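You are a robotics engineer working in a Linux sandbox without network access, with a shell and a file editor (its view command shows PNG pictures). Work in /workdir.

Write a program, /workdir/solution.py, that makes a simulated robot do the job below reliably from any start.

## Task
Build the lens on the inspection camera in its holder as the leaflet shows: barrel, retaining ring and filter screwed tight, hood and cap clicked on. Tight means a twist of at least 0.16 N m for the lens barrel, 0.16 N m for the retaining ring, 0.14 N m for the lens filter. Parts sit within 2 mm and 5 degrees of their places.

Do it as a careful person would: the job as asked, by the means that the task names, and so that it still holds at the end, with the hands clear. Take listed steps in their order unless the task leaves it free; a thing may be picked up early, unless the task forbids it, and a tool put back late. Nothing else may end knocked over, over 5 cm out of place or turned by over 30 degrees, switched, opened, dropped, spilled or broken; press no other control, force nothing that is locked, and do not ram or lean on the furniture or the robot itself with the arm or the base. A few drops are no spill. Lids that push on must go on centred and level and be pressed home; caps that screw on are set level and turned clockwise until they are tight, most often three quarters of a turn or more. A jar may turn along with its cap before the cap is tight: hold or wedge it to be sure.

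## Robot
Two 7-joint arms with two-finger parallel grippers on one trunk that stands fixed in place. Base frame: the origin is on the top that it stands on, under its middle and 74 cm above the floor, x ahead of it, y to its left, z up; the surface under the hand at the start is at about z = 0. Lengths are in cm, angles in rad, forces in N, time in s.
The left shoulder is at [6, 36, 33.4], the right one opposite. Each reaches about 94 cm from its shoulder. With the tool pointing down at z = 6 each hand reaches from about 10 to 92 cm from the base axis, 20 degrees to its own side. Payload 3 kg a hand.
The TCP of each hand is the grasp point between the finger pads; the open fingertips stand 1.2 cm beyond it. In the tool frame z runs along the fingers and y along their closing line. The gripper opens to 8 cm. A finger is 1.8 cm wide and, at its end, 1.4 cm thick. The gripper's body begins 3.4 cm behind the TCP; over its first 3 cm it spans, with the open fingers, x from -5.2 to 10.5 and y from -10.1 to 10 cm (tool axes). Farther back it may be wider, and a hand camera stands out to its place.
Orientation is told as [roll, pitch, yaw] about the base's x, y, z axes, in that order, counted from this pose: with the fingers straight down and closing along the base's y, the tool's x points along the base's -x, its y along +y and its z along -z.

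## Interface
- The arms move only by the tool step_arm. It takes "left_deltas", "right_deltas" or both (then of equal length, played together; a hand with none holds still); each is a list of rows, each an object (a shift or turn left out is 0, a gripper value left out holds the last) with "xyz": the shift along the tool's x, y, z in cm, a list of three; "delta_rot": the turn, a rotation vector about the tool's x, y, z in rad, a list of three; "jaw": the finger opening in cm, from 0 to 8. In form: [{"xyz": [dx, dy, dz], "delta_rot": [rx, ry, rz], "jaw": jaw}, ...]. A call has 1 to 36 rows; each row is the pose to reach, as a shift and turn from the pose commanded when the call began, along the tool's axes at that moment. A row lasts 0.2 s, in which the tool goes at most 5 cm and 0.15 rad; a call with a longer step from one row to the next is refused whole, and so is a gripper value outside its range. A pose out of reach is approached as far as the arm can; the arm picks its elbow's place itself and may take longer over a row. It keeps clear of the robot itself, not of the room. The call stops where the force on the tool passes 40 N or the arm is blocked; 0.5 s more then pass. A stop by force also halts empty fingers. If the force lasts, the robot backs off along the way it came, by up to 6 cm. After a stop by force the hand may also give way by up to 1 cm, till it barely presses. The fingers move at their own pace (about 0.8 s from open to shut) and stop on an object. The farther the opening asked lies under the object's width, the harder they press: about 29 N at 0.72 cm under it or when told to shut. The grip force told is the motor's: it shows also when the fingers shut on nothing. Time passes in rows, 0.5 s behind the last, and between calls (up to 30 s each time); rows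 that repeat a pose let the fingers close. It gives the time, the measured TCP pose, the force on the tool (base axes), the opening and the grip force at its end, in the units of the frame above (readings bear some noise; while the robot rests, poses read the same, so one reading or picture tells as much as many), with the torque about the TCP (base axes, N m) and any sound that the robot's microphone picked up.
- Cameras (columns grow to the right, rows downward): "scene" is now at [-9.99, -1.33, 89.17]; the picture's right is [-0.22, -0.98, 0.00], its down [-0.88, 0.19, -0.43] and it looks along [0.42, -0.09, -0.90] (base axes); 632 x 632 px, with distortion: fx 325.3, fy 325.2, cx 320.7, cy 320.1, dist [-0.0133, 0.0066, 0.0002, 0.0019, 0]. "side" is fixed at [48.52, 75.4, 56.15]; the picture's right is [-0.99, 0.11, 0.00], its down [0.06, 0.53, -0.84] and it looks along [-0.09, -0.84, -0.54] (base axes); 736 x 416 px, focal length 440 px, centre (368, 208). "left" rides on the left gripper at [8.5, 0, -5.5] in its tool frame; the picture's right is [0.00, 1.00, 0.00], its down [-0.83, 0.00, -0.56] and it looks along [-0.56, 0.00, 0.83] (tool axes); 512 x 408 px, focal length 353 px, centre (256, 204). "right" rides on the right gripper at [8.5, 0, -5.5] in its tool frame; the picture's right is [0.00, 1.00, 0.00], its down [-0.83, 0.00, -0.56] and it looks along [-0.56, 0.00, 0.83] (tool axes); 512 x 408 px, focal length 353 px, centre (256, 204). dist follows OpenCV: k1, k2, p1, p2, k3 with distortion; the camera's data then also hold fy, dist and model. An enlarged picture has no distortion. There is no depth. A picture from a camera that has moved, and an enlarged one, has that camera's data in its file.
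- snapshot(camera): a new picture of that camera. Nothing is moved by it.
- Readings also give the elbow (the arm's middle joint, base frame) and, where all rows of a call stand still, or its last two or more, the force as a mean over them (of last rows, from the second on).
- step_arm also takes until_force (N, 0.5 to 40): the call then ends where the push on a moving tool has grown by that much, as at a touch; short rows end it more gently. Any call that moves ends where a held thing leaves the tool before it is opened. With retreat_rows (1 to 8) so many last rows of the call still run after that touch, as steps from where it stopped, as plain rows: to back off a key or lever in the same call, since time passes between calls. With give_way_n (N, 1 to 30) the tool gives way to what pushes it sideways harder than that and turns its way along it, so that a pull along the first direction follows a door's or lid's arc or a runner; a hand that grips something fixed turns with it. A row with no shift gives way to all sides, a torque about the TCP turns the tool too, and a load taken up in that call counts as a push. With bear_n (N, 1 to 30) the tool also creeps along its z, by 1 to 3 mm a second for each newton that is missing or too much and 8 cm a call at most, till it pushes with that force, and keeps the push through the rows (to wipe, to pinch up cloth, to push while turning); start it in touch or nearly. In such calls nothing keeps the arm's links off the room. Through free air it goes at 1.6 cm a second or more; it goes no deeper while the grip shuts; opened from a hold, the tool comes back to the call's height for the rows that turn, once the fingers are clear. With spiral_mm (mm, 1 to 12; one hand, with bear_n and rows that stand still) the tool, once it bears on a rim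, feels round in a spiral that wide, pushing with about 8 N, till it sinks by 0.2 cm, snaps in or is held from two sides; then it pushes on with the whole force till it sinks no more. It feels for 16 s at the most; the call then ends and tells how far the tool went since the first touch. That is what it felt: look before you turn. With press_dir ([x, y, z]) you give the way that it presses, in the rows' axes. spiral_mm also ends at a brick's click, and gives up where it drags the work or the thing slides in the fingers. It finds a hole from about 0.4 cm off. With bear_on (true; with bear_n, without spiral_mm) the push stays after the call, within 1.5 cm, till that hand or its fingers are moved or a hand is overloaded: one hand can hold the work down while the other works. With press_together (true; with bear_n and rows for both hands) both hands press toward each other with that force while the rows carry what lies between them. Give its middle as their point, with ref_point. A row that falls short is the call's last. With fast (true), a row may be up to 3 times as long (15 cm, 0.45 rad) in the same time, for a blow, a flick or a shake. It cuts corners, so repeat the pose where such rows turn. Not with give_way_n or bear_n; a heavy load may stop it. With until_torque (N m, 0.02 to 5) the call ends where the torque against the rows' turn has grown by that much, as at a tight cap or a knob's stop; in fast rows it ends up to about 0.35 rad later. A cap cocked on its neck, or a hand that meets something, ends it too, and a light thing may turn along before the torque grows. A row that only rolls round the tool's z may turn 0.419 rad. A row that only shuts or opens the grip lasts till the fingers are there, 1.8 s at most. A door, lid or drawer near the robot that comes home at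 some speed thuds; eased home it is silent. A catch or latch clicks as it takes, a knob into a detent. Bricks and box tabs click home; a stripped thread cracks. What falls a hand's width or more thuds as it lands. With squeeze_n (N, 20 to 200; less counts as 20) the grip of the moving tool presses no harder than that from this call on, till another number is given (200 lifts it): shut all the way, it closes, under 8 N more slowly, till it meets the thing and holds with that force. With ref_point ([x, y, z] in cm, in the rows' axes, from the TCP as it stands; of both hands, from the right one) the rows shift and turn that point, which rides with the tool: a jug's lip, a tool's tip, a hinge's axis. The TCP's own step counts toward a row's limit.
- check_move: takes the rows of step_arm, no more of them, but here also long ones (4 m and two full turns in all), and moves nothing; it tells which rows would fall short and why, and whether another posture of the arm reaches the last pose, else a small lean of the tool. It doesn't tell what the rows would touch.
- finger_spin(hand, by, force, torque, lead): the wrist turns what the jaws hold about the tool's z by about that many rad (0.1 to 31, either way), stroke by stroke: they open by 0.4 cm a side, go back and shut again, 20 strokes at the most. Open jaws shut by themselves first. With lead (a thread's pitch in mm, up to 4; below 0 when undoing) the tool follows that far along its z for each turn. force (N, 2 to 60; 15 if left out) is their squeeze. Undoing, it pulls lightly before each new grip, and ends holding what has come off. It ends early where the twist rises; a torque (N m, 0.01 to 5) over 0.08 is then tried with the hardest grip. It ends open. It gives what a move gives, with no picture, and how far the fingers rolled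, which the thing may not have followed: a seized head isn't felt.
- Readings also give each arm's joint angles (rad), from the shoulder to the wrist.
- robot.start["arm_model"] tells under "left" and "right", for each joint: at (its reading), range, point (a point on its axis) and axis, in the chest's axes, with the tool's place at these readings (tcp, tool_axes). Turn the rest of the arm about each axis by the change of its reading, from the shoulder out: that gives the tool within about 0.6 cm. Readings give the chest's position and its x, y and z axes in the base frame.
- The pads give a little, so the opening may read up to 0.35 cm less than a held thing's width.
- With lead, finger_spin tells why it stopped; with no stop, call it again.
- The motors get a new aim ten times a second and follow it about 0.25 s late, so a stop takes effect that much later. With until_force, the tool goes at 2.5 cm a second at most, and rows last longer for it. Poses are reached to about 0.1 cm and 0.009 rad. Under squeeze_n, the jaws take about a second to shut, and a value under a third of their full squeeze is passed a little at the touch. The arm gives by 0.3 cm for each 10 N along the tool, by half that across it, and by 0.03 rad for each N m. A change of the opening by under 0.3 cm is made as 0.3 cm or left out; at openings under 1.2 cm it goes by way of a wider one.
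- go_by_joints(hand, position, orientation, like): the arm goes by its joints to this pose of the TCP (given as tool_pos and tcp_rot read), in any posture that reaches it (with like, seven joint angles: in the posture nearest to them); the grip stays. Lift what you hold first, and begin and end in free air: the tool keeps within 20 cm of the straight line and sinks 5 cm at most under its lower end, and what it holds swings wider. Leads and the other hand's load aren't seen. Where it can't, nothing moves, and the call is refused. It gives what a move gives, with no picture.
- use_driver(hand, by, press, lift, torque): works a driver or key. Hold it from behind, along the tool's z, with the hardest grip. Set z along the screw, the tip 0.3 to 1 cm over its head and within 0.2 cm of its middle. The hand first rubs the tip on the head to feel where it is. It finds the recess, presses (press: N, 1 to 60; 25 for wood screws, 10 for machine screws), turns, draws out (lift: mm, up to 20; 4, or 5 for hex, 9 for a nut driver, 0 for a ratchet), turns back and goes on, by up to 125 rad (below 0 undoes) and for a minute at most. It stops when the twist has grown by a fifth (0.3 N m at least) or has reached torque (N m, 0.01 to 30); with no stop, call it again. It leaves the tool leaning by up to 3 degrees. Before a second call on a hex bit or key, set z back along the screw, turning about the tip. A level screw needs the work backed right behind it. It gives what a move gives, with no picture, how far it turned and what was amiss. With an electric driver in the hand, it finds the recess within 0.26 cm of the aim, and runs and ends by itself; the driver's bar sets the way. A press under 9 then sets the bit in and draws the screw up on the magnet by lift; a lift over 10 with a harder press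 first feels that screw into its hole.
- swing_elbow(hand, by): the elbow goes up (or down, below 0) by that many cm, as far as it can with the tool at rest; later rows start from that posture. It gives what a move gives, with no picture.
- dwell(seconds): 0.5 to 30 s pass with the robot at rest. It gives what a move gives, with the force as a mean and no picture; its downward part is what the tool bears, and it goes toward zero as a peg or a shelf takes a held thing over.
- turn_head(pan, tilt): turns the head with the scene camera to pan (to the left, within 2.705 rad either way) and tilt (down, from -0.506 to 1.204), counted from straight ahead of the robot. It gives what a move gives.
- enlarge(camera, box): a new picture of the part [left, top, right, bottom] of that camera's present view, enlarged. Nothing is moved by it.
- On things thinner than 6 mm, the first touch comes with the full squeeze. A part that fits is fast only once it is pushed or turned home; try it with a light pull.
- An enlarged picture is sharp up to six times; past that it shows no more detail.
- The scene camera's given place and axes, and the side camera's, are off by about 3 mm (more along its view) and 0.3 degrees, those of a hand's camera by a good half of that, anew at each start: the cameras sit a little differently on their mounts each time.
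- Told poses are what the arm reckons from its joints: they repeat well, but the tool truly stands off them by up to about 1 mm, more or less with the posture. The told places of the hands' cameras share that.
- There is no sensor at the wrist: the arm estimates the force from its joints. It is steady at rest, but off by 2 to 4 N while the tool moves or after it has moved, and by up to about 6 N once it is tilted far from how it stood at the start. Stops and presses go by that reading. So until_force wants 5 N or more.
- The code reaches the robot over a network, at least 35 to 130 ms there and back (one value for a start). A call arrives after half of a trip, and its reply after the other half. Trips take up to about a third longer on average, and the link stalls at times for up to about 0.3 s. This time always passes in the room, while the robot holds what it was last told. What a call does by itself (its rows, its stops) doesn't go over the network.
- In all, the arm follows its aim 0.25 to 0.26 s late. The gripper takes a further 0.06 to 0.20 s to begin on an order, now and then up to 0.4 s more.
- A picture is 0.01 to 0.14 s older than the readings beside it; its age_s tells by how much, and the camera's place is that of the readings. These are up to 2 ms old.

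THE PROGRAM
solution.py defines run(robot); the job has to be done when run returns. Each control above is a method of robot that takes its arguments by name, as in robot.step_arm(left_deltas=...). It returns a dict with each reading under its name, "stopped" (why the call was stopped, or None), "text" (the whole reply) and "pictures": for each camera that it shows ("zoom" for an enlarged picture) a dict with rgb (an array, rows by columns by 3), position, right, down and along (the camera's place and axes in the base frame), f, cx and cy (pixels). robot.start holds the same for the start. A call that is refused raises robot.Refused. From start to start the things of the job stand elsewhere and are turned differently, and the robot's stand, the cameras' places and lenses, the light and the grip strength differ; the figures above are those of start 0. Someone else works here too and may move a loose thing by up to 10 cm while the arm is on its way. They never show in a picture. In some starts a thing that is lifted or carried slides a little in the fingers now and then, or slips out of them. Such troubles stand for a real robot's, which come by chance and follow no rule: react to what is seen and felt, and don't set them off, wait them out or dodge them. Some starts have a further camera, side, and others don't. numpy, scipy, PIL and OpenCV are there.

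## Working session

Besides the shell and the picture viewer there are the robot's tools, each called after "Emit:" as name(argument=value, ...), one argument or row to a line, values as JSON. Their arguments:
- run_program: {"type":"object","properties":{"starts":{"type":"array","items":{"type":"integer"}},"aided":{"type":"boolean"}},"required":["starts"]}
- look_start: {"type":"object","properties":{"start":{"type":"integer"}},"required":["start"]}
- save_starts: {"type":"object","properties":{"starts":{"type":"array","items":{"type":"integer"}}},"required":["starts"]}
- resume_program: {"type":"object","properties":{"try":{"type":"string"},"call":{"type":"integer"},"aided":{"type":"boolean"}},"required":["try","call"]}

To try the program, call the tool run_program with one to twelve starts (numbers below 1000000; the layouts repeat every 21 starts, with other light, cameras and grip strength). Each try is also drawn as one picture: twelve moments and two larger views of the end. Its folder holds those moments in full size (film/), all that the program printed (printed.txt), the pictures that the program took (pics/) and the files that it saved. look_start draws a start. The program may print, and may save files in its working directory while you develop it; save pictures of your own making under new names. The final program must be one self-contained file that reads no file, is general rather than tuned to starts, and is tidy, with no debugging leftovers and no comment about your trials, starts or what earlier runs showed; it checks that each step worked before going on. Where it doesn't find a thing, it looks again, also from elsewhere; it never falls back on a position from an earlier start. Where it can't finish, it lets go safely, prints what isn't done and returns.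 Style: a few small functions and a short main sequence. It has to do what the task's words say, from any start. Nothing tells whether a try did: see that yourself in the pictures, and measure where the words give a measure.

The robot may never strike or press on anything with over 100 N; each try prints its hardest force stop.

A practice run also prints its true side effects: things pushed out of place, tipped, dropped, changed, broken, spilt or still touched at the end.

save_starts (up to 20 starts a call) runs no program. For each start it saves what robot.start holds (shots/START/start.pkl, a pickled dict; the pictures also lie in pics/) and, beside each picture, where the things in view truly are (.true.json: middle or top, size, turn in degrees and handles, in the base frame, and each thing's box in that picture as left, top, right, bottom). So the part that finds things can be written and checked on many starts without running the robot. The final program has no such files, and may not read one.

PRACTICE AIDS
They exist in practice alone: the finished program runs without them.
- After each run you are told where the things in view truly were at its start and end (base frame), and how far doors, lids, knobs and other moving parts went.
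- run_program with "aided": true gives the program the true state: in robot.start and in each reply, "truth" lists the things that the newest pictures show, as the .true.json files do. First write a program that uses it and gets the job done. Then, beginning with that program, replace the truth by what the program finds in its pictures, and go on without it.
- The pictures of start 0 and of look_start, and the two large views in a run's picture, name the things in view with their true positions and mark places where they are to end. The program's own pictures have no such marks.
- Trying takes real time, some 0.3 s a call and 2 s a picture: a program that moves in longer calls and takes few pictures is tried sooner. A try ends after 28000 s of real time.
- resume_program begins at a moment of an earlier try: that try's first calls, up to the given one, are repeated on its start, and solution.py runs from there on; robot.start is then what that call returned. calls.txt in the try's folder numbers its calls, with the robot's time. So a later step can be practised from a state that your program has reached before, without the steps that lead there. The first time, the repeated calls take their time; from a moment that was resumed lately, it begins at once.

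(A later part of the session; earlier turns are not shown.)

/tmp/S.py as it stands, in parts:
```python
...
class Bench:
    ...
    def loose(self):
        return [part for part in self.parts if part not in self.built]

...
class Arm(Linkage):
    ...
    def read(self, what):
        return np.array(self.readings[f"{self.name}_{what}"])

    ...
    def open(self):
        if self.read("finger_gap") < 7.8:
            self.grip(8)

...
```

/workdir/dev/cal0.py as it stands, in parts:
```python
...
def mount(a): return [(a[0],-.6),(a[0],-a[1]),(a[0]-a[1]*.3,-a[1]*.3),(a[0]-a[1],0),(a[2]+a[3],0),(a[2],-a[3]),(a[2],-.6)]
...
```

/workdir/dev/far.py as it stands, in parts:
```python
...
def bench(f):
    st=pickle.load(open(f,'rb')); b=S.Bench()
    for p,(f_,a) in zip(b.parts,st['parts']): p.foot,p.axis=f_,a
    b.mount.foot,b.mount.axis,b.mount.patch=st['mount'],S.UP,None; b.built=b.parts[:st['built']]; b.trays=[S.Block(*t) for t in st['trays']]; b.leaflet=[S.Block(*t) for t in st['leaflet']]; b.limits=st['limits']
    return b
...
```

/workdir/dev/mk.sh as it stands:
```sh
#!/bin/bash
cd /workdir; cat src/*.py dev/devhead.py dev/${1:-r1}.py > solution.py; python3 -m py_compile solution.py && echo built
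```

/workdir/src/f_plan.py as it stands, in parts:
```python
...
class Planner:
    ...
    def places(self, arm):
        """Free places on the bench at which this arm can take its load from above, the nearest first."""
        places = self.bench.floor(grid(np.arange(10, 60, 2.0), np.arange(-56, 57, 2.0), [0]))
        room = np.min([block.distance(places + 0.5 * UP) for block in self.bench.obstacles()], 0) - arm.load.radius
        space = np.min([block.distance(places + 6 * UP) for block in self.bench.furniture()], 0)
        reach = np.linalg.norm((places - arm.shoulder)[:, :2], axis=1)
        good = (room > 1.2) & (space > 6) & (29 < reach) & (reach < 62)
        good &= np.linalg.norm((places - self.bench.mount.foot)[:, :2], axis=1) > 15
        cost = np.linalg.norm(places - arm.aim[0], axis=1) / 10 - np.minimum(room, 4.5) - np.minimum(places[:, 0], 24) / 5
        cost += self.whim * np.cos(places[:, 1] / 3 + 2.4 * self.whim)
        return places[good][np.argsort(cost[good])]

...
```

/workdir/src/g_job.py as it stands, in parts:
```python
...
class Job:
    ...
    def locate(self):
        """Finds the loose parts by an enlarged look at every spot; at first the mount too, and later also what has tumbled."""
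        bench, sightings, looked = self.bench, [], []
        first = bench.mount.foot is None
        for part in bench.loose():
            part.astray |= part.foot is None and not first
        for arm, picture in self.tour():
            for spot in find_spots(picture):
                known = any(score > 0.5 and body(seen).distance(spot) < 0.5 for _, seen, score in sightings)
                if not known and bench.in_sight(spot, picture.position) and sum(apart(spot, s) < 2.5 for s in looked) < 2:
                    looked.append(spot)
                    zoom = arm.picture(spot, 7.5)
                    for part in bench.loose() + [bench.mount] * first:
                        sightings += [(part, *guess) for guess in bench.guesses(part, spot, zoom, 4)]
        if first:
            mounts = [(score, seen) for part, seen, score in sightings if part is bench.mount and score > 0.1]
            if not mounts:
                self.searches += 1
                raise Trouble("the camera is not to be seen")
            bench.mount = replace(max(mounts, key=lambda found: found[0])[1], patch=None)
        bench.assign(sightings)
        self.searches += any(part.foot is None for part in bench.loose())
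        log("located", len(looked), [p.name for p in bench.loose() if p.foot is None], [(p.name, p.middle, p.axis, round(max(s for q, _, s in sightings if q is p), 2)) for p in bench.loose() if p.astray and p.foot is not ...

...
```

```bash
cd /workdir; python3 - <<'E'
p='src/f_plan.py'; s=open(p).read()
old=s[s.index("        reach = np.linalg.norm((places - arm.shoulder)"):s.index("        cost += self.whim * np.cos(places")]
new='''        reach, from_lens, from_hand = (np.linalg.norm((places - p)[:, :2], axis=1)
                                       for p in (arm.shoulder, self.bench.mount.foot, arm.aim[0]))
        across = arm.side * (arm.shoulder[1] - places[:, 1]) > 0.92 * reach         # there the trunk is in the arm's way
        good = (room > 1.2) & (space > 6) & (29 < reach) & (reach < 62) & (from_lens > 15) & (from_hand > 3) & ~across
        cost = from_hand / 10 - np.minimum(room, 4.5) - np.minimum(places[:, 0], 24) / 5
'''
s=s.replace(old,new); open(p,'w').write(s)
p='src/g_job.py'; s=open(p).read()
s=s.replace('''        bench, sightings, looked = self.bench, [], []
        first = bench.mount.foot is None
''','''        bench, looked = self.bench, []
        first = bench.mount.foot is None
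        sightings = [(part, replace(part), 0.25) for part in bench.loose() if part.foot is not None]    # for want of a better
''')
open(p,'w').write(s)
E
grep -n "def survey" -A8 src/g_job.py; grep -n "def locate" -A28 src/g_job.py | cut -c1-170
```

```text
133:    def survey(self):
134-        self.park()
135-        self.bench.learn([picture for _, picture in self.tour()])
136-        self.bench.mount = replace(MOUNT)
137-        self.locate()
138-        for arm in self.by_turns():
139-            self.calibrate(arm)
140-
141-    # -- handling a part
91:    def locate(self):
92-        """Finds the loose parts by an enlarged look at every spot; at first the mount too, and later also what has tumbled."""
93-        bench, looked = self.bench, []
94-        first = bench.mount.foot is None
95-        sightings = [(part, replace(part), 0.25) for part in bench.loose() if part.foot is not None]    # for want of a better
96-        for part in bench.loose():
97-            part.astray |= part.foot is None and not first
98-        for arm, picture in self.tour():
99-            for spot in find_spots(picture):
100-                known = any(score > 0.5 and body(seen).distance(spot) < 0.5 for _, seen, score in sightings)
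101-                if not known and bench.in_sight(spot, picture.position) and sum(apart(spot, s) < 2.5 for s in looked) < 2:
102-                    looked.append(spot)
103-                    zoom = arm.picture(spot, 7.5)
104-                    for part in bench.loose() + [bench.mount] * first:
105-                        sightings += [(part, *guess) for guess in bench.guesses(part, spot, zoom, 4)]
106-        if first:
107-            mounts = [(score, seen) for part, seen, score in sightings if part is bench.mount and score > 0.1]
108-            if not mounts:
109-                self.searches += 1
110-                raise Trouble("the camera is not to be seen")
111-            bench.mount = replace(max(mounts, key=lambda found: found[0])[1], patch=None)
112-        bench.assign(sightings)
113-        self.searches += any(part.foot is None for part in bench.loose())
114-        log("located", len(looked), [p.name for p in bench.loose() if p.foot is None], [(p.name, p.middle, p.axis, round(max(s for q, _, s in sightings if q is p), 2)
115-
116-    def calibrate(self, arm):
117-        """Finds how the hand's camera truly sits, from views of the mount from all round."""
118-        mount, views = self.bench.mount, []
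119-        arm.camera_error = np.zeros(6)
```

```bash
cd /workdir/dev; (python3 off.py 12 10 0 > /tmp/a.txt 2>&1 & python3 off.py 16 17 20 > /tmp/b.txt 2>&1; wait); cat /tmp/a.txt /tmp/b.txt | cut -c1-300; cd ..; dev/mk.sh r1
```

```text
0 ok calls 282 sim 425 cpu 40 mount [ 30.95 -12.66] extra takes [('lens barrel', 2.9), ('iris ring', 4.7), ('scale ring', 3.5)] set()
10 ok calls 296 sim 433 cpu 50 mount [30.64 -2.95] extra takes [('aperture stop', 4.1), ('lens barrel', 3.6), ('lens barrel', 3.6), ('lens barrel', 3.6), ('lens barrel', 5.5), ('lens barrel', 2.9)] {"Trouble('the right hand did not arrive: out of reach')"}
12 ok calls 283 sim 424 cpu 35 mount [30.72  7.13] extra takes [('short spacer', 4.5), ('front lens cell', 4.2), ('lens barrel', 2.4)] set()
16 ok calls 313 sim 465 cpu 50 mount [30.43  7.4 ] extra takes [('third lens cell', 4.5), ('lens barrel', 6.4), ('lens barrel', 2.9), ('lens filter', 3.6), ('dust cap', 4.2)] set()
17 ok calls 307 sim 465 cpu 45 mount [30.99 -7.74] extra takes [('third lens cell', 3.6), ('lens barrel', 6.0), ('lens barrel', 1.9), ('scale ring', 3.6)] set()
20 ok calls 318 sim 488 cpu 62 mount [25.87 -7.71] extra takes [('short spacer', 4.7), ('second lens cell', 4.7), ('lens barrel', 2.4), ('iris ring', 3.3)] set()
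built
```

```bash
cd /workdir && ls && wc -l solution.py src/*.py && cat dev/mk.sh dev/final.sh
```

```text
__pycache__
dev
old
out
pics
runs
shots
solution.py
src
start0
  1643 solution.py
    78 src/a_head.py
   112 src/b_parts.py
   242 src/c_vision.py
   231 src/d_bench.py
   300 src/e_arm.py
   204 src/f_plan.py
   412 src/g_job.py
  3222 total
#!/bin/bash
cd /workdir; cat src/*.py dev/devhead.py dev/${1:-r1}.py > solution.py; python3 -m py_compile solution.py && echo built
#!/bin/bash
cd /workdir; cat src/*.py | grep -v '#dev$' | python3 -c "
import sys,re
s=sys.stdin.read(); s=re.sub(r'\n{4,}','\n\n\n',s); open('solution.py','w').write(s)"
python3 -m py_compile solution.py && echo built; wc -l solution.py; awk 'length>130' solution.py | wc -l; python3 -m pyflakes solution.py 2>/dev/null
```

```bash
cd /workdir && cat src/a_head.py src/b_parts.py src/c_vision.py
```

```text
"""Builds the lens on the inspection camera, part by part in the leaflet's order.

Lengths are in cm and angles in rad, in the base frame. Every part is a solid of revolution: it is
found and measured by fitting the outline of its cross-section to the hand cameras' pictures.
"""
import copy
import heapq
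import itertools
import math
import re
from dataclasses import dataclass, replace
from functools import cached_property

import cv2
import numpy as np
from scipy.ndimage import maximum_filter
from scipy.optimize import least_squares, linear_sum_assignment
from scipy.spatial.transform import Rotation

UP = np.array([0.0, 0.0, 1.0])
deg = math.radians


class Trouble(Exception):
    """A step did not work."""


# ---------------------------------------------------------------- geometry

def unit(v):
    v = np.asarray(v, float)
    return v / (np.linalg.norm(v, axis=-1, keepdims=True) + 1e-12)


def turn(rotvec):
    return cv2.Rodrigues(np.asarray(rotvec, float))[0]


def rotvec(R):
    return Rotation.from_matrix(R).as_rotvec()


def aligning(a, b):
    """The least turn that takes direction a to b."""
    return Rotation.align_vectors([b], [a])[0].as_matrix()


def heading(yaw):
    return np.array([math.cos(yaw), math.sin(yaw), 0.0])


def tool_axes(yaw, tilt=0.0):
    """Fingers down and closing level; a positive tilt lifts the hand's camera side."""
    return turn(yaw * UP) @ turn([0, tilt, 0]) @ np.diag([-1.0, 1.0, -1.0])


def yaw_of(R):
    return math.atan2(-R[0, 1], R[1, 1])


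def axes_about(axis):
    x = unit(np.cross([0, 1, 0] if abs(axis[1]) < 0.9 else [1, 0, 0], axis))
    return np.stack([x, np.cross(axis, x), axis], 1)


def grid(*values):
    return np.stack(np.meshgrid(*values, indexing="ij"), -1).reshape(-1, len(values))


def span(reach, step):
    n = math.ceil(reach / step)
    return np.arange(-n, n + 1) * step


def apart(a, b):
    return math.hypot(a[0] - b[0], a[1] - b[1])




# ---------------------------------------------------------------- the parts

@dataclass(eq=False)
class Part:
    name: str
    profile: list                   # the cross-section's corners (radius, height), anticlockwise
    colour: tuple
    seat: float = 0.0               # height of its foot once built in
    grip: float = 0.6               # height of the fingertips over its foot
    joint: str = "set"              # or "screw" or "click"
    patch: tuple = None             # radius, height and colour of a second colour on it
    bands: tuple = ()               # radius and height of the circles at which its colour changes
    ends_alike: bool = False        # in outline
    knurl: float = None             # height of a knurled band that tells its ends apart
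    astray: bool = False            # once lost, it may rest in any way
    foot: np.ndarray = None
    axis: np.ndarray = None
    among: tuple = ()               # other parts that may hide some of it

    def __post_init__(self):
        self.profile = np.array(self.profile, float)
        self.radius, self.height = self.profile.max(0)
        r, z = self.profile.T
        self.width = 2 * r[z >= self.grip].max()                # between the fingers
        self.shoulder = z[2 * r > self.width - 0.05].max()      # up to where it is that wide
        self.jaw = 2 * self.radius + 1.4                        # an opening that clears it
        self.tall = self.height > 2 * self.radius

    @property
    def middle(self):
        return self.foot + self.axis * self.height / 2

    @property
    def top(self):
        return self.foot + self.axis * self.height

    @property
    def depth(self):
        """How far under its middle its lowest point is."""
        r, z = self.profile.T
        return max(r * math.hypot(*self.axis[:2]) + (self.height / 2 - z) * self.axis[2])

    @property
    def lowest(self):
        return self.middle[2] - self.depth

    def at(self, foot, axis=UP):
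        return replace(self, foot=foot, axis=axis)

    def turned(self, axis):
        return self.at(self.middle - axis * self.height / 2, axis)

    def swung(self, by, pivot):
        return self.at(pivot + turn(by) @ (self.foot - pivot), turn(by) @ self.axis)

    def centred(self):
        """As the closing fingers leave it, in the tool's frame."""
        return self.at(self.foot * [1, 0, 1], unit(self.axis * [1, 0, 1]))

    def move_to(self, seen):
        self.foot, self.axis = (seen.foot, seen.axis) if seen else (None, None)

    def lying(self, yaw):
        """Its axis when it lies on its side."""
        return min((unit(heading(yaw) + slope * UP) for slope in span(0.06, 0.015)), key=lambda a: self.at(UP, a).depth)

    def settled(self, axis):
        """The axis nearest to this one with which it rests on the bench."""
        return np.sign(axis[2]) * UP if abs(axis[2]) > 0.7 else self.lying(math.atan2(axis[1], axis[0]))

    def resting(self, place, axis=UP):
        return self.at(place + self.at(place, axis).depth * UP - axis * self.height / 2, axis)


def cell(height, bore):
    return [(bore, 0), (1.1, 0), (1.2, 0.1), (1.2, 0.4), (1.65, 0.4), (1.7, 0.45), (1.7, height - 0.05),
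            (1.65, height), (1.33, height), (1.24, height - 0.09), (1.24, height - 0.45), (bore, height - 0.45)]


def ring(height, *band):
    return [(2.1, 0), (2.35, 0), *band, (2.35, height - 0.04), (2.31, height), (2.14, height), (2.1, height - 0.04)]


BLACK, SILVER = (26, 26, 26), (175, 175, 175)
RIDGES = 48                         # of a knurl
MOUNT = Part("camera's mount", [(0, 0), (1.75, 0), (1.75, 0.54), (1.69, 0.6), (1.32, 0.6), (1.24, 0.52), (1.24, 0.1), (0, 0.1)],
             SILVER, 4.6, patch=(3.3, -2.4, (170, 135, 75)))
PARTS = [
    Part("rear lens cell", cell(1.4, 0), (125, 29, 23), 4.8),
    Part("short spacer", cell(1.2, 0.95), (150, 115, 35), 5.8),
    Part("second lens cell", cell(1.6, 0), (38, 80, 155), 6.6),
    Part("aperture stop", cell(1.3, 0.38), BLACK, 7.8),
    Part("third lens cell", cell(1.4, 0), (34, 110, 54), 8.7),
    Part("long spacer", cell(1.8, 0.95), SILVER, 9.7),
    Part("front lens cell", cell(1.6, 0), (105, 58, 128), 11.1),
    Part("lens barrel", [(1.8, 0), (2.39, 0), (2.39, 0.84), (2.33, 0.9), (2.05, 0.9), (2.05, 8.13), (1.98, 8.2), (1.79, 8.2)],
         BLACK, 4.4, 6.0, "screw", (2.05, 7.8, SILVER), [(2.05, 7.43), (2.05, 8.11)]),
    Part("iris ring", ring(1.4, (2.4, 0.08), (2.4, 0.58), (2.35, 0.6)), BLACK, 5.3, 0.7, ends_alike=True, knurl=0.35),
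    Part("scale ring", ring(1.2), SILVER, 6.7, 0.5, ends_alike=True),
    Part("focus ring", ring(3.6, (2.41, 0.3), (2.41, 3.3), (2.35, 3.32)), BLACK, 7.9, 1.8, ends_alike=True),
    Part("retaining ring", [(2.1, 0), (2.35, 0), (2.39, 0.57), (2.39, 1.32), (2.33, 1.41), (2.05, 1.41), (2.05, 1.92), (1.97, 2),
                            (1.68, 2), (1.68, 1.45), (1.4, 1.45), (1.4, 1), (2.1, 1)],
         (190, 105, 22), 11.7, 0.5, "screw", None, [(2.05, 1.46), (2.05, 1.9)]),
    Part("lens filter", [(2.1, 0), (2.35, 0), (2.39, 0.1), (2.39, 0.82), (2.33, 0.9), (2.03, 0.9), (2.03, 1.4), (1.8, 1.4),
                         (1.8, 1.02), (0, 1.02), (0, 0.6), (2.1, 0.6)], SILVER, 13.14, 0.25, "screw"),
    Part("lens hood", [(2.09, 0), (2.4, 0), (2.4, 0.7), (2.7, 1.3), (2.7, 2.6), (2.52, 2.6), (2.52, 1.3), (2.09, 0.7)],
         BLACK, 14.05, 1.4, "click"),
    Part("dust cap", [(0, 0), (2.47, 0), (2.47, 0.5), (2.69, 0.5), (2.69, 1.2), (2.6, 1.3), (0, 1.3)],
         (205, 168, 48), 16.17, 0.7, "click"),
]


# ---------------------------------------------------------------- pictures

def sample(image, pixels):
    """The image's values at these pixels."""
    flat = pixels.reshape(-1, 2).astype(np.float32) - 0.5
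    padded = np.pad(flat, ((0, 512 - len(flat) % 512), (0, 0))).reshape(-1, 512, 2)
    values = cv2.remap(image, padded, None, cv2.INTER_LINEAR, borderMode=cv2.BORDER_REPLICATE)
    return values.reshape(-1, 3)[:len(flat)].reshape(*pixels.shape[:-1], 3)


def edge_field(image, blur, faint):
    """Per pixel: the edge's direction as a vector of twice its angle, and its strength, from 0 to 1."""
    gx, gy = (cv2.Sobel(image, -1, *d, scale=1 / 8) for d in ((1, 0), (0, 1)))
    field = np.stack([gx * gx - gy * gy, 2 * gx * gy, gx * gx + gy * gy], -1).sum(2)
    field = cv2.GaussianBlur(field, (0, 0), blur)
    return field / (field[..., 2:] + faint ** 2)


@dataclass
class Picture:
    position: np.ndarray
    axes: np.ndarray                # columns: right, down, along
    f: float
    centre: tuple
    rgb: np.ndarray = None

    @cached_property
    def tones(self):
        return cv2.GaussianBlur(np.log(self.rgb.astype(np.float32) + 25), (0, 0), 0.7)

    @cached_property
    def edges(self):
        return edge_field(self.tones, 0.5, 0.06)

    def corrected(self, error):
        """The picture with its camera shifted and turned along its own axes."""
        return replace(self, position=self.position + self.axes @ error[:3], axes=self.axes @ turn(error[3:]))

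    def reduced(self, by):
        rgb = cv2.resize(self.rgb, None, fx=by, fy=by, interpolation=cv2.INTER_AREA)
        return replace(self, f=self.f * by, centre=np.multiply(self.centre, by), rgb=rgb)

    def project(self, points):
        local = (points - self.position) @ self.axes
        return self.f * local[..., :2] / np.maximum(local[..., 2:], 0.1) + self.centre

    def scale(self, point):
        """Pixels per cm there."""
        return self.f / max((point - self.position) @ self.axes[:, 2], 0.1)

    def shows(self, points):
        """Which points lie in the picture and not behind the open fingers."""
        pixels = self.project(points)
        across, down = np.moveaxis((pixels - self.centre) / self.f, -1, 0)
        inside = (pixels > 2).all(-1) & (pixels < np.array(self.rgb.shape[1::-1]) - 2).all(-1)
        return inside & ((down < 0.27) | (abs(across) < 0.37))

    def colours(self, points):
        """The tones at these points; not a number where they are not seen."""
        return np.where(self.shows(points)[..., None], sample(self.tones, self.project(points)), np.nan)

    def normals(self, points, tangents):
        along = unit(self.project(points + 0.01 * tangents) - self.project(points))
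        return along[:, ::-1] * [1, -1]

    def support(self, points, tangents, shifts):
        """How well a line's points lie on edges of their direction, for each shift of the line."""
        nx, ny = self.normals(points, tangents).T
        field = sample(self.edges, self.project(points + shifts[:, None]))
        return (field[..., 0] * (nx * nx - ny * ny) + field[..., 1] * 2 * nx * ny).mean(1)

    def nearest_edges(self, points, tangents, reach):
        """For each point of a line: the edge's pixel beside it, the normal there and a weight."""
        pixels, normals = self.project(points), self.normals(points, tangents)
        steps = span(reach + 1, 0.5)
        rays = pixels[:, None] + steps[:, None] * normals[:, None]
        tones = np.mean([sample(self.tones, rays + k * normals[:, None, ::-1] * [1, -1]) for k in range(-2, 3)], 0)
        rise = np.linalg.norm(tones[:, 2:] - tones[:, :-2], axis=2)
        before, here, after, steps = rise[:, :-2], rise[:, 1:-1], rise[:, 2:], steps[2:-2]
        peaks = (here > before) & (here >= after)
        best = np.arange(len(points)), np.argmax(peaks * np.sqrt(here) * np.exp(-(steps / reach) ** 2), 1)
        fine = (before - after) / np.minimum(before - 2 * here + after, -1e-9)
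        offsets = steps[best[1]] + 0.25 * np.clip(fine[best], -1, 1)
        return pixels + offsets[:, None] * normals, normals, peaks[best] * np.minimum(here[best] / 0.06, 1)


# ---------------------------------------------------------------- seeing a part

LOOSELY = dict(rise=0.15, lean=0.06)                # the freedom of a fit where the part need not rest flat
TRAY_TINT = np.array([0.15, -0.4, -0.48])           # how bare metal changes its colour where it mirrors a tray


def facets(part):
    """The cross-section's sides and their outward normals."""
    sides = np.roll(part.profile, -1, 0) - part.profile
    return sides, unit(sides[:, ::-1] * [1, -1])


def revolve(part, sections, angles):
    """Vectors (radius, height) of the cross-section turned about the part's axis."""
    local = np.stack([sections[:, 0] * np.cos(angles), sections[:, 0] * np.sin(angles), sections[:, 1]], 1)
    return local @ axes_about(part.axis).T


def unhidden(part, points, eye):
    """Which points neither the part nor those around it hide."""
    rays = points[:, None] + unit(eye - points)[:, None] * np.linspace(0.2, 3, 50)[:, None] ** 2
    seen = np.ones(len(points), bool)
    for solid in (part, *part.among):
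        body = np.zeros((900, 300), np.uint8)
        cv2.fillPoly(body, [np.round(solid.profile * 100).astype(np.int32) + [0, 5]], 1)
        x, y, z = np.moveaxis((rays - solid.foot) @ axes_about(solid.axis) * 100, -1, 0)
        cells = np.clip(z + 5.5, 0, 899).astype(int), np.minimum(np.hypot(x, y) + 0.5, 299).astype(int)
        seen &= ~cv2.erode(body, np.ones((3, 3)))[cells].any(1)
    return seen


def outline(part, eye, n):
    """Points and tangents of the part's contours as seen from there, n to a circle."""
    sides, normals = facets(part)
    x, y, z = (eye - part.foot) @ axes_about(part.axis)
    angles = np.linspace(0, math.tau, n, endpoint=False)
    lines = [(r, h, a, 1, 0, a + math.pi / 2) for r, h in part.bands for a in angles]
    for (r, h), side, before, normal in zip(part.profile, sides, np.roll(normals, 1, 0), normals):
        sight = np.stack([x * np.cos(angles) + y * np.sin(angles) - r, np.full(n, z - h)], 1)
        if r > 0 and before[0] * normal[1] > before[1] * normal[0]:
            lines += [(r, h, a, 1, 0, a + math.pi / 2) for a in angles[(sight @ before) * (sight @ normal) < 0]]
        grazing = (normal[0] * r + normal[1] * (h - z)) / (normal[0] * math.hypot(x, y) + 1e-9)
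        if normal[0] > 0.5 and abs(grazing) < 1:
            count = int(np.linalg.norm(side) * n / 12)
            for k, way in itertools.product(range(count), (1, -1)):
                a = math.atan2(y, x) + way * math.acos(grazing)
                lines.append((*((r, h) + side * (k + 0.5) / count), a, *unit(side), a))
    lines = np.array(lines)
    points, tangents = part.foot + revolve(part, lines[:, :2], lines[:, 2]), revolve(part, lines[:, 3:5], lines[:, 5])
    seen = unhidden(part, points, eye)
    return points[seen], tangents[seen]


def colour_match(part, picture):
    """How like the part's colours the picture is where the part would be, from 0 to 1."""
    sides, normals = facets(part)
    skin = np.array([(*(corner + side * k), *normal) for corner, side, normal in zip(part.profile, sides, normals)
                     for k in np.linspace(0, 1, round(np.linalg.norm(side) / 0.2) + 2)[1:-1]])
    skin, angles = np.repeat(skin, 16, 0), np.tile(np.arange(16) * math.tau / 16, len(skin))
    walls = part.ends_alike and part.among      # shiny walls mirror the bench, but a ring's top mirrors the barrel
    plain = (revolve(part, skin[:, 2:], angles)[:, 2] > (-0.1 if walls else 0.85)) & (skin[:, 0] > 0.65 * part.radius)
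    areas = [(part.foot + revolve(part, skin[plain, :2], angles[plain]), part.colour, 0.3)]
    if part.patch:
        areas.append((part.foot + revolve(part, np.tile(part.patch[:2], (16, 1)), angles[:16]), part.patch[2], 0.9))
    match = 1.0
    for points, colour, mirror in areas:
        points = points[unhidden(part, points, picture.position) & picture.shows(points)]
        if len(points):
            gain, share = grid(np.geomspace(0.1 if colour == BLACK else 0.4, 2, 16), [-0.67, 0, 0.5, 1]).T[..., None]
            change = mirror * TRAY_TINT * colour * share.clip(0) if colour == SILVER else 0.12 * (max(colour) - np.array(colour)) * share
            shades = np.log(np.clip(gain * (colour + change), 0, 255) + 25)
            misses = np.linalg.norm(sample(picture.tones, picture.project(points))[:, None] - shades, axis=2).min(1)
            match /= 1 + (np.quantile(misses, 0.4) / 0.27) ** 4
    return match


def knurled(part, picture, height):
    """How plainly the part's wall shows the ridges of a knurl at this height."""
    angles = np.linspace(0, math.tau, 720, endpoint=False)
    outward = revolve(part, np.tile([1, 0], (720, 1)), angles)
    points = part.foot + height * part.axis + part.radius * outward
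    facing = (outward * unit(picture.position - points)).sum(1) > 0.25
    tones = sample(picture.tones, picture.project(points)).mean(1)
    steps = np.clip(tones - np.roll(tones, 6), -0.1, 0.1) * facing
    return abs(np.fft.rfft(steps))[RIDGES - 4:RIDGES + 5].max() / max(facing.sum(), 100)


def right_way_round(part, picture):
    """The part turned end for end if its knurl shows at the other end."""
    if part.knurl and knurled(part, picture, part.height - part.knurl) > max(0.025, 1.5 * knurled(part, picture, part.knurl)):
        return part.turned(-part.axis)
    return part


def search(part, picture, shifts, count):
    """Yields the part at the best few of these shifts, each with how well its outline lies on edges there."""
    fit = picture.support(*outline(part, picture.position, 32), shifts)
    for _ in range(count):
        best = fit.argmax()
        yield part.at(part.foot + shifts[best], part.axis), fit[best]
        fit[np.linalg.norm(shifts - shifts[best], axis=1) < 0.19] = 0


def refine(part, picture, rise=0.03, lean=0.01):
    """The part fitted to the picture's edges, free to rise and lean by about so much, and the share of its
    outline that lies on edges, counted in the direction in which that is least."""
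    slack = np.array([0.3, 0.3, rise, lean, lean, 0.1])
    scale = picture.scale(part.middle)
    blur = max(0.8, 0.02 * scale)
    for reach in (0.2, 0.1, 0.05):
        points, tangents = outline(part, picture.position, 100)
        edges, normals, weights = picture.nearest_edges(points, tangents, max(reach * scale, 2))
        inside = ((edges > 3) & (edges < np.array(picture.rgb.shape[1::-1]) - 3)).all(1)
        weights *= inside
        miss = ((picture.project(points) - edges) * normals).sum(1) / blur
        pull = np.stack([((picture.project(points + d) - picture.project(points)) * normals).sum(1)
                         for d in np.eye(3) * 0.001], 1) / (0.001 * blur)
        J = np.hstack([pull, np.cross(points - part.middle, pull)]) * slack
        step = np.zeros(6)
        for tolerance in np.geomspace(max(reach * scale / blur / 2, 1), 1, 6):
            weighted = J.T * weights / (1 + ((miss + J @ step) / tolerance) ** 2) ** 2 / 10
            step = -np.linalg.solve(weighted @ J + np.eye(6), weighted @ miss)
        axis = turn(step[3:] * slack[3:]) @ part.axis
        part = part.at(part.middle + step[:3] * slack[:3] - axis * part.height / 2, axis)
    wanted, found = (normals.T * share @ normals for share in (0.25 + 0.75 * inside, weights * np.exp(-(miss + J @ step) ** 2)))
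    return part, np.linalg.eigvals(np.linalg.solve(wanted + 1e-6 * np.eye(2), found)).real.min()


def best_of(*fits):
    return max(fits, key=lambda fit: fit[1])


def recognise(guesses, picture, shifts, expected=None, **freedom):
    """The best of these guesses at a part's pose fitted to the picture, and a score from 0 to 1."""
    coarse = picture.reduced(min(1, 13 / picture.scale(guesses[0].middle)))
    found = [peak for guess in guesses for peak in search(guess, coarse, shifts, max(1, 6 // len(guesses)))]
    starts = [guess for guess, fit in sorted(found, key=lambda peak: -peak[1])[:6 + len(guesses) // 25] if fit > 0.2]
    best = guesses[0], 0.0
    for guess in filter(None, [expected, *starts]):
        if colour_match(guess, picture) > 0.1:
            guess, fit = refine(guess, picture, **freedom)
            best = best_of(best, (guess, fit * colour_match(guess, picture)))
    return best


def polish(part, score, picture, floor=0.0):
    """Improves a free fit by beginning it anew from poses scattered around the best one so far."""
    scatter = axes_about(unit(part.middle - picture.position)) * [0.12, 0.12, 0.4]
    for shift, lean in np.random.default_rng(0).normal(size=(150, 2, 3)):
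        guess = part.at(part.foot + scatter @ shift, part.axis).turned(turn(0.06 * lean) @ part.axis)
        seen, fit = refine(guess, picture, **LOOSELY)
        if fit > score and seen.lowest > floor - 0.15:
            part, score = best_of((part, score), (seen, fit * colour_match(seen, picture)))
    return part, score
```

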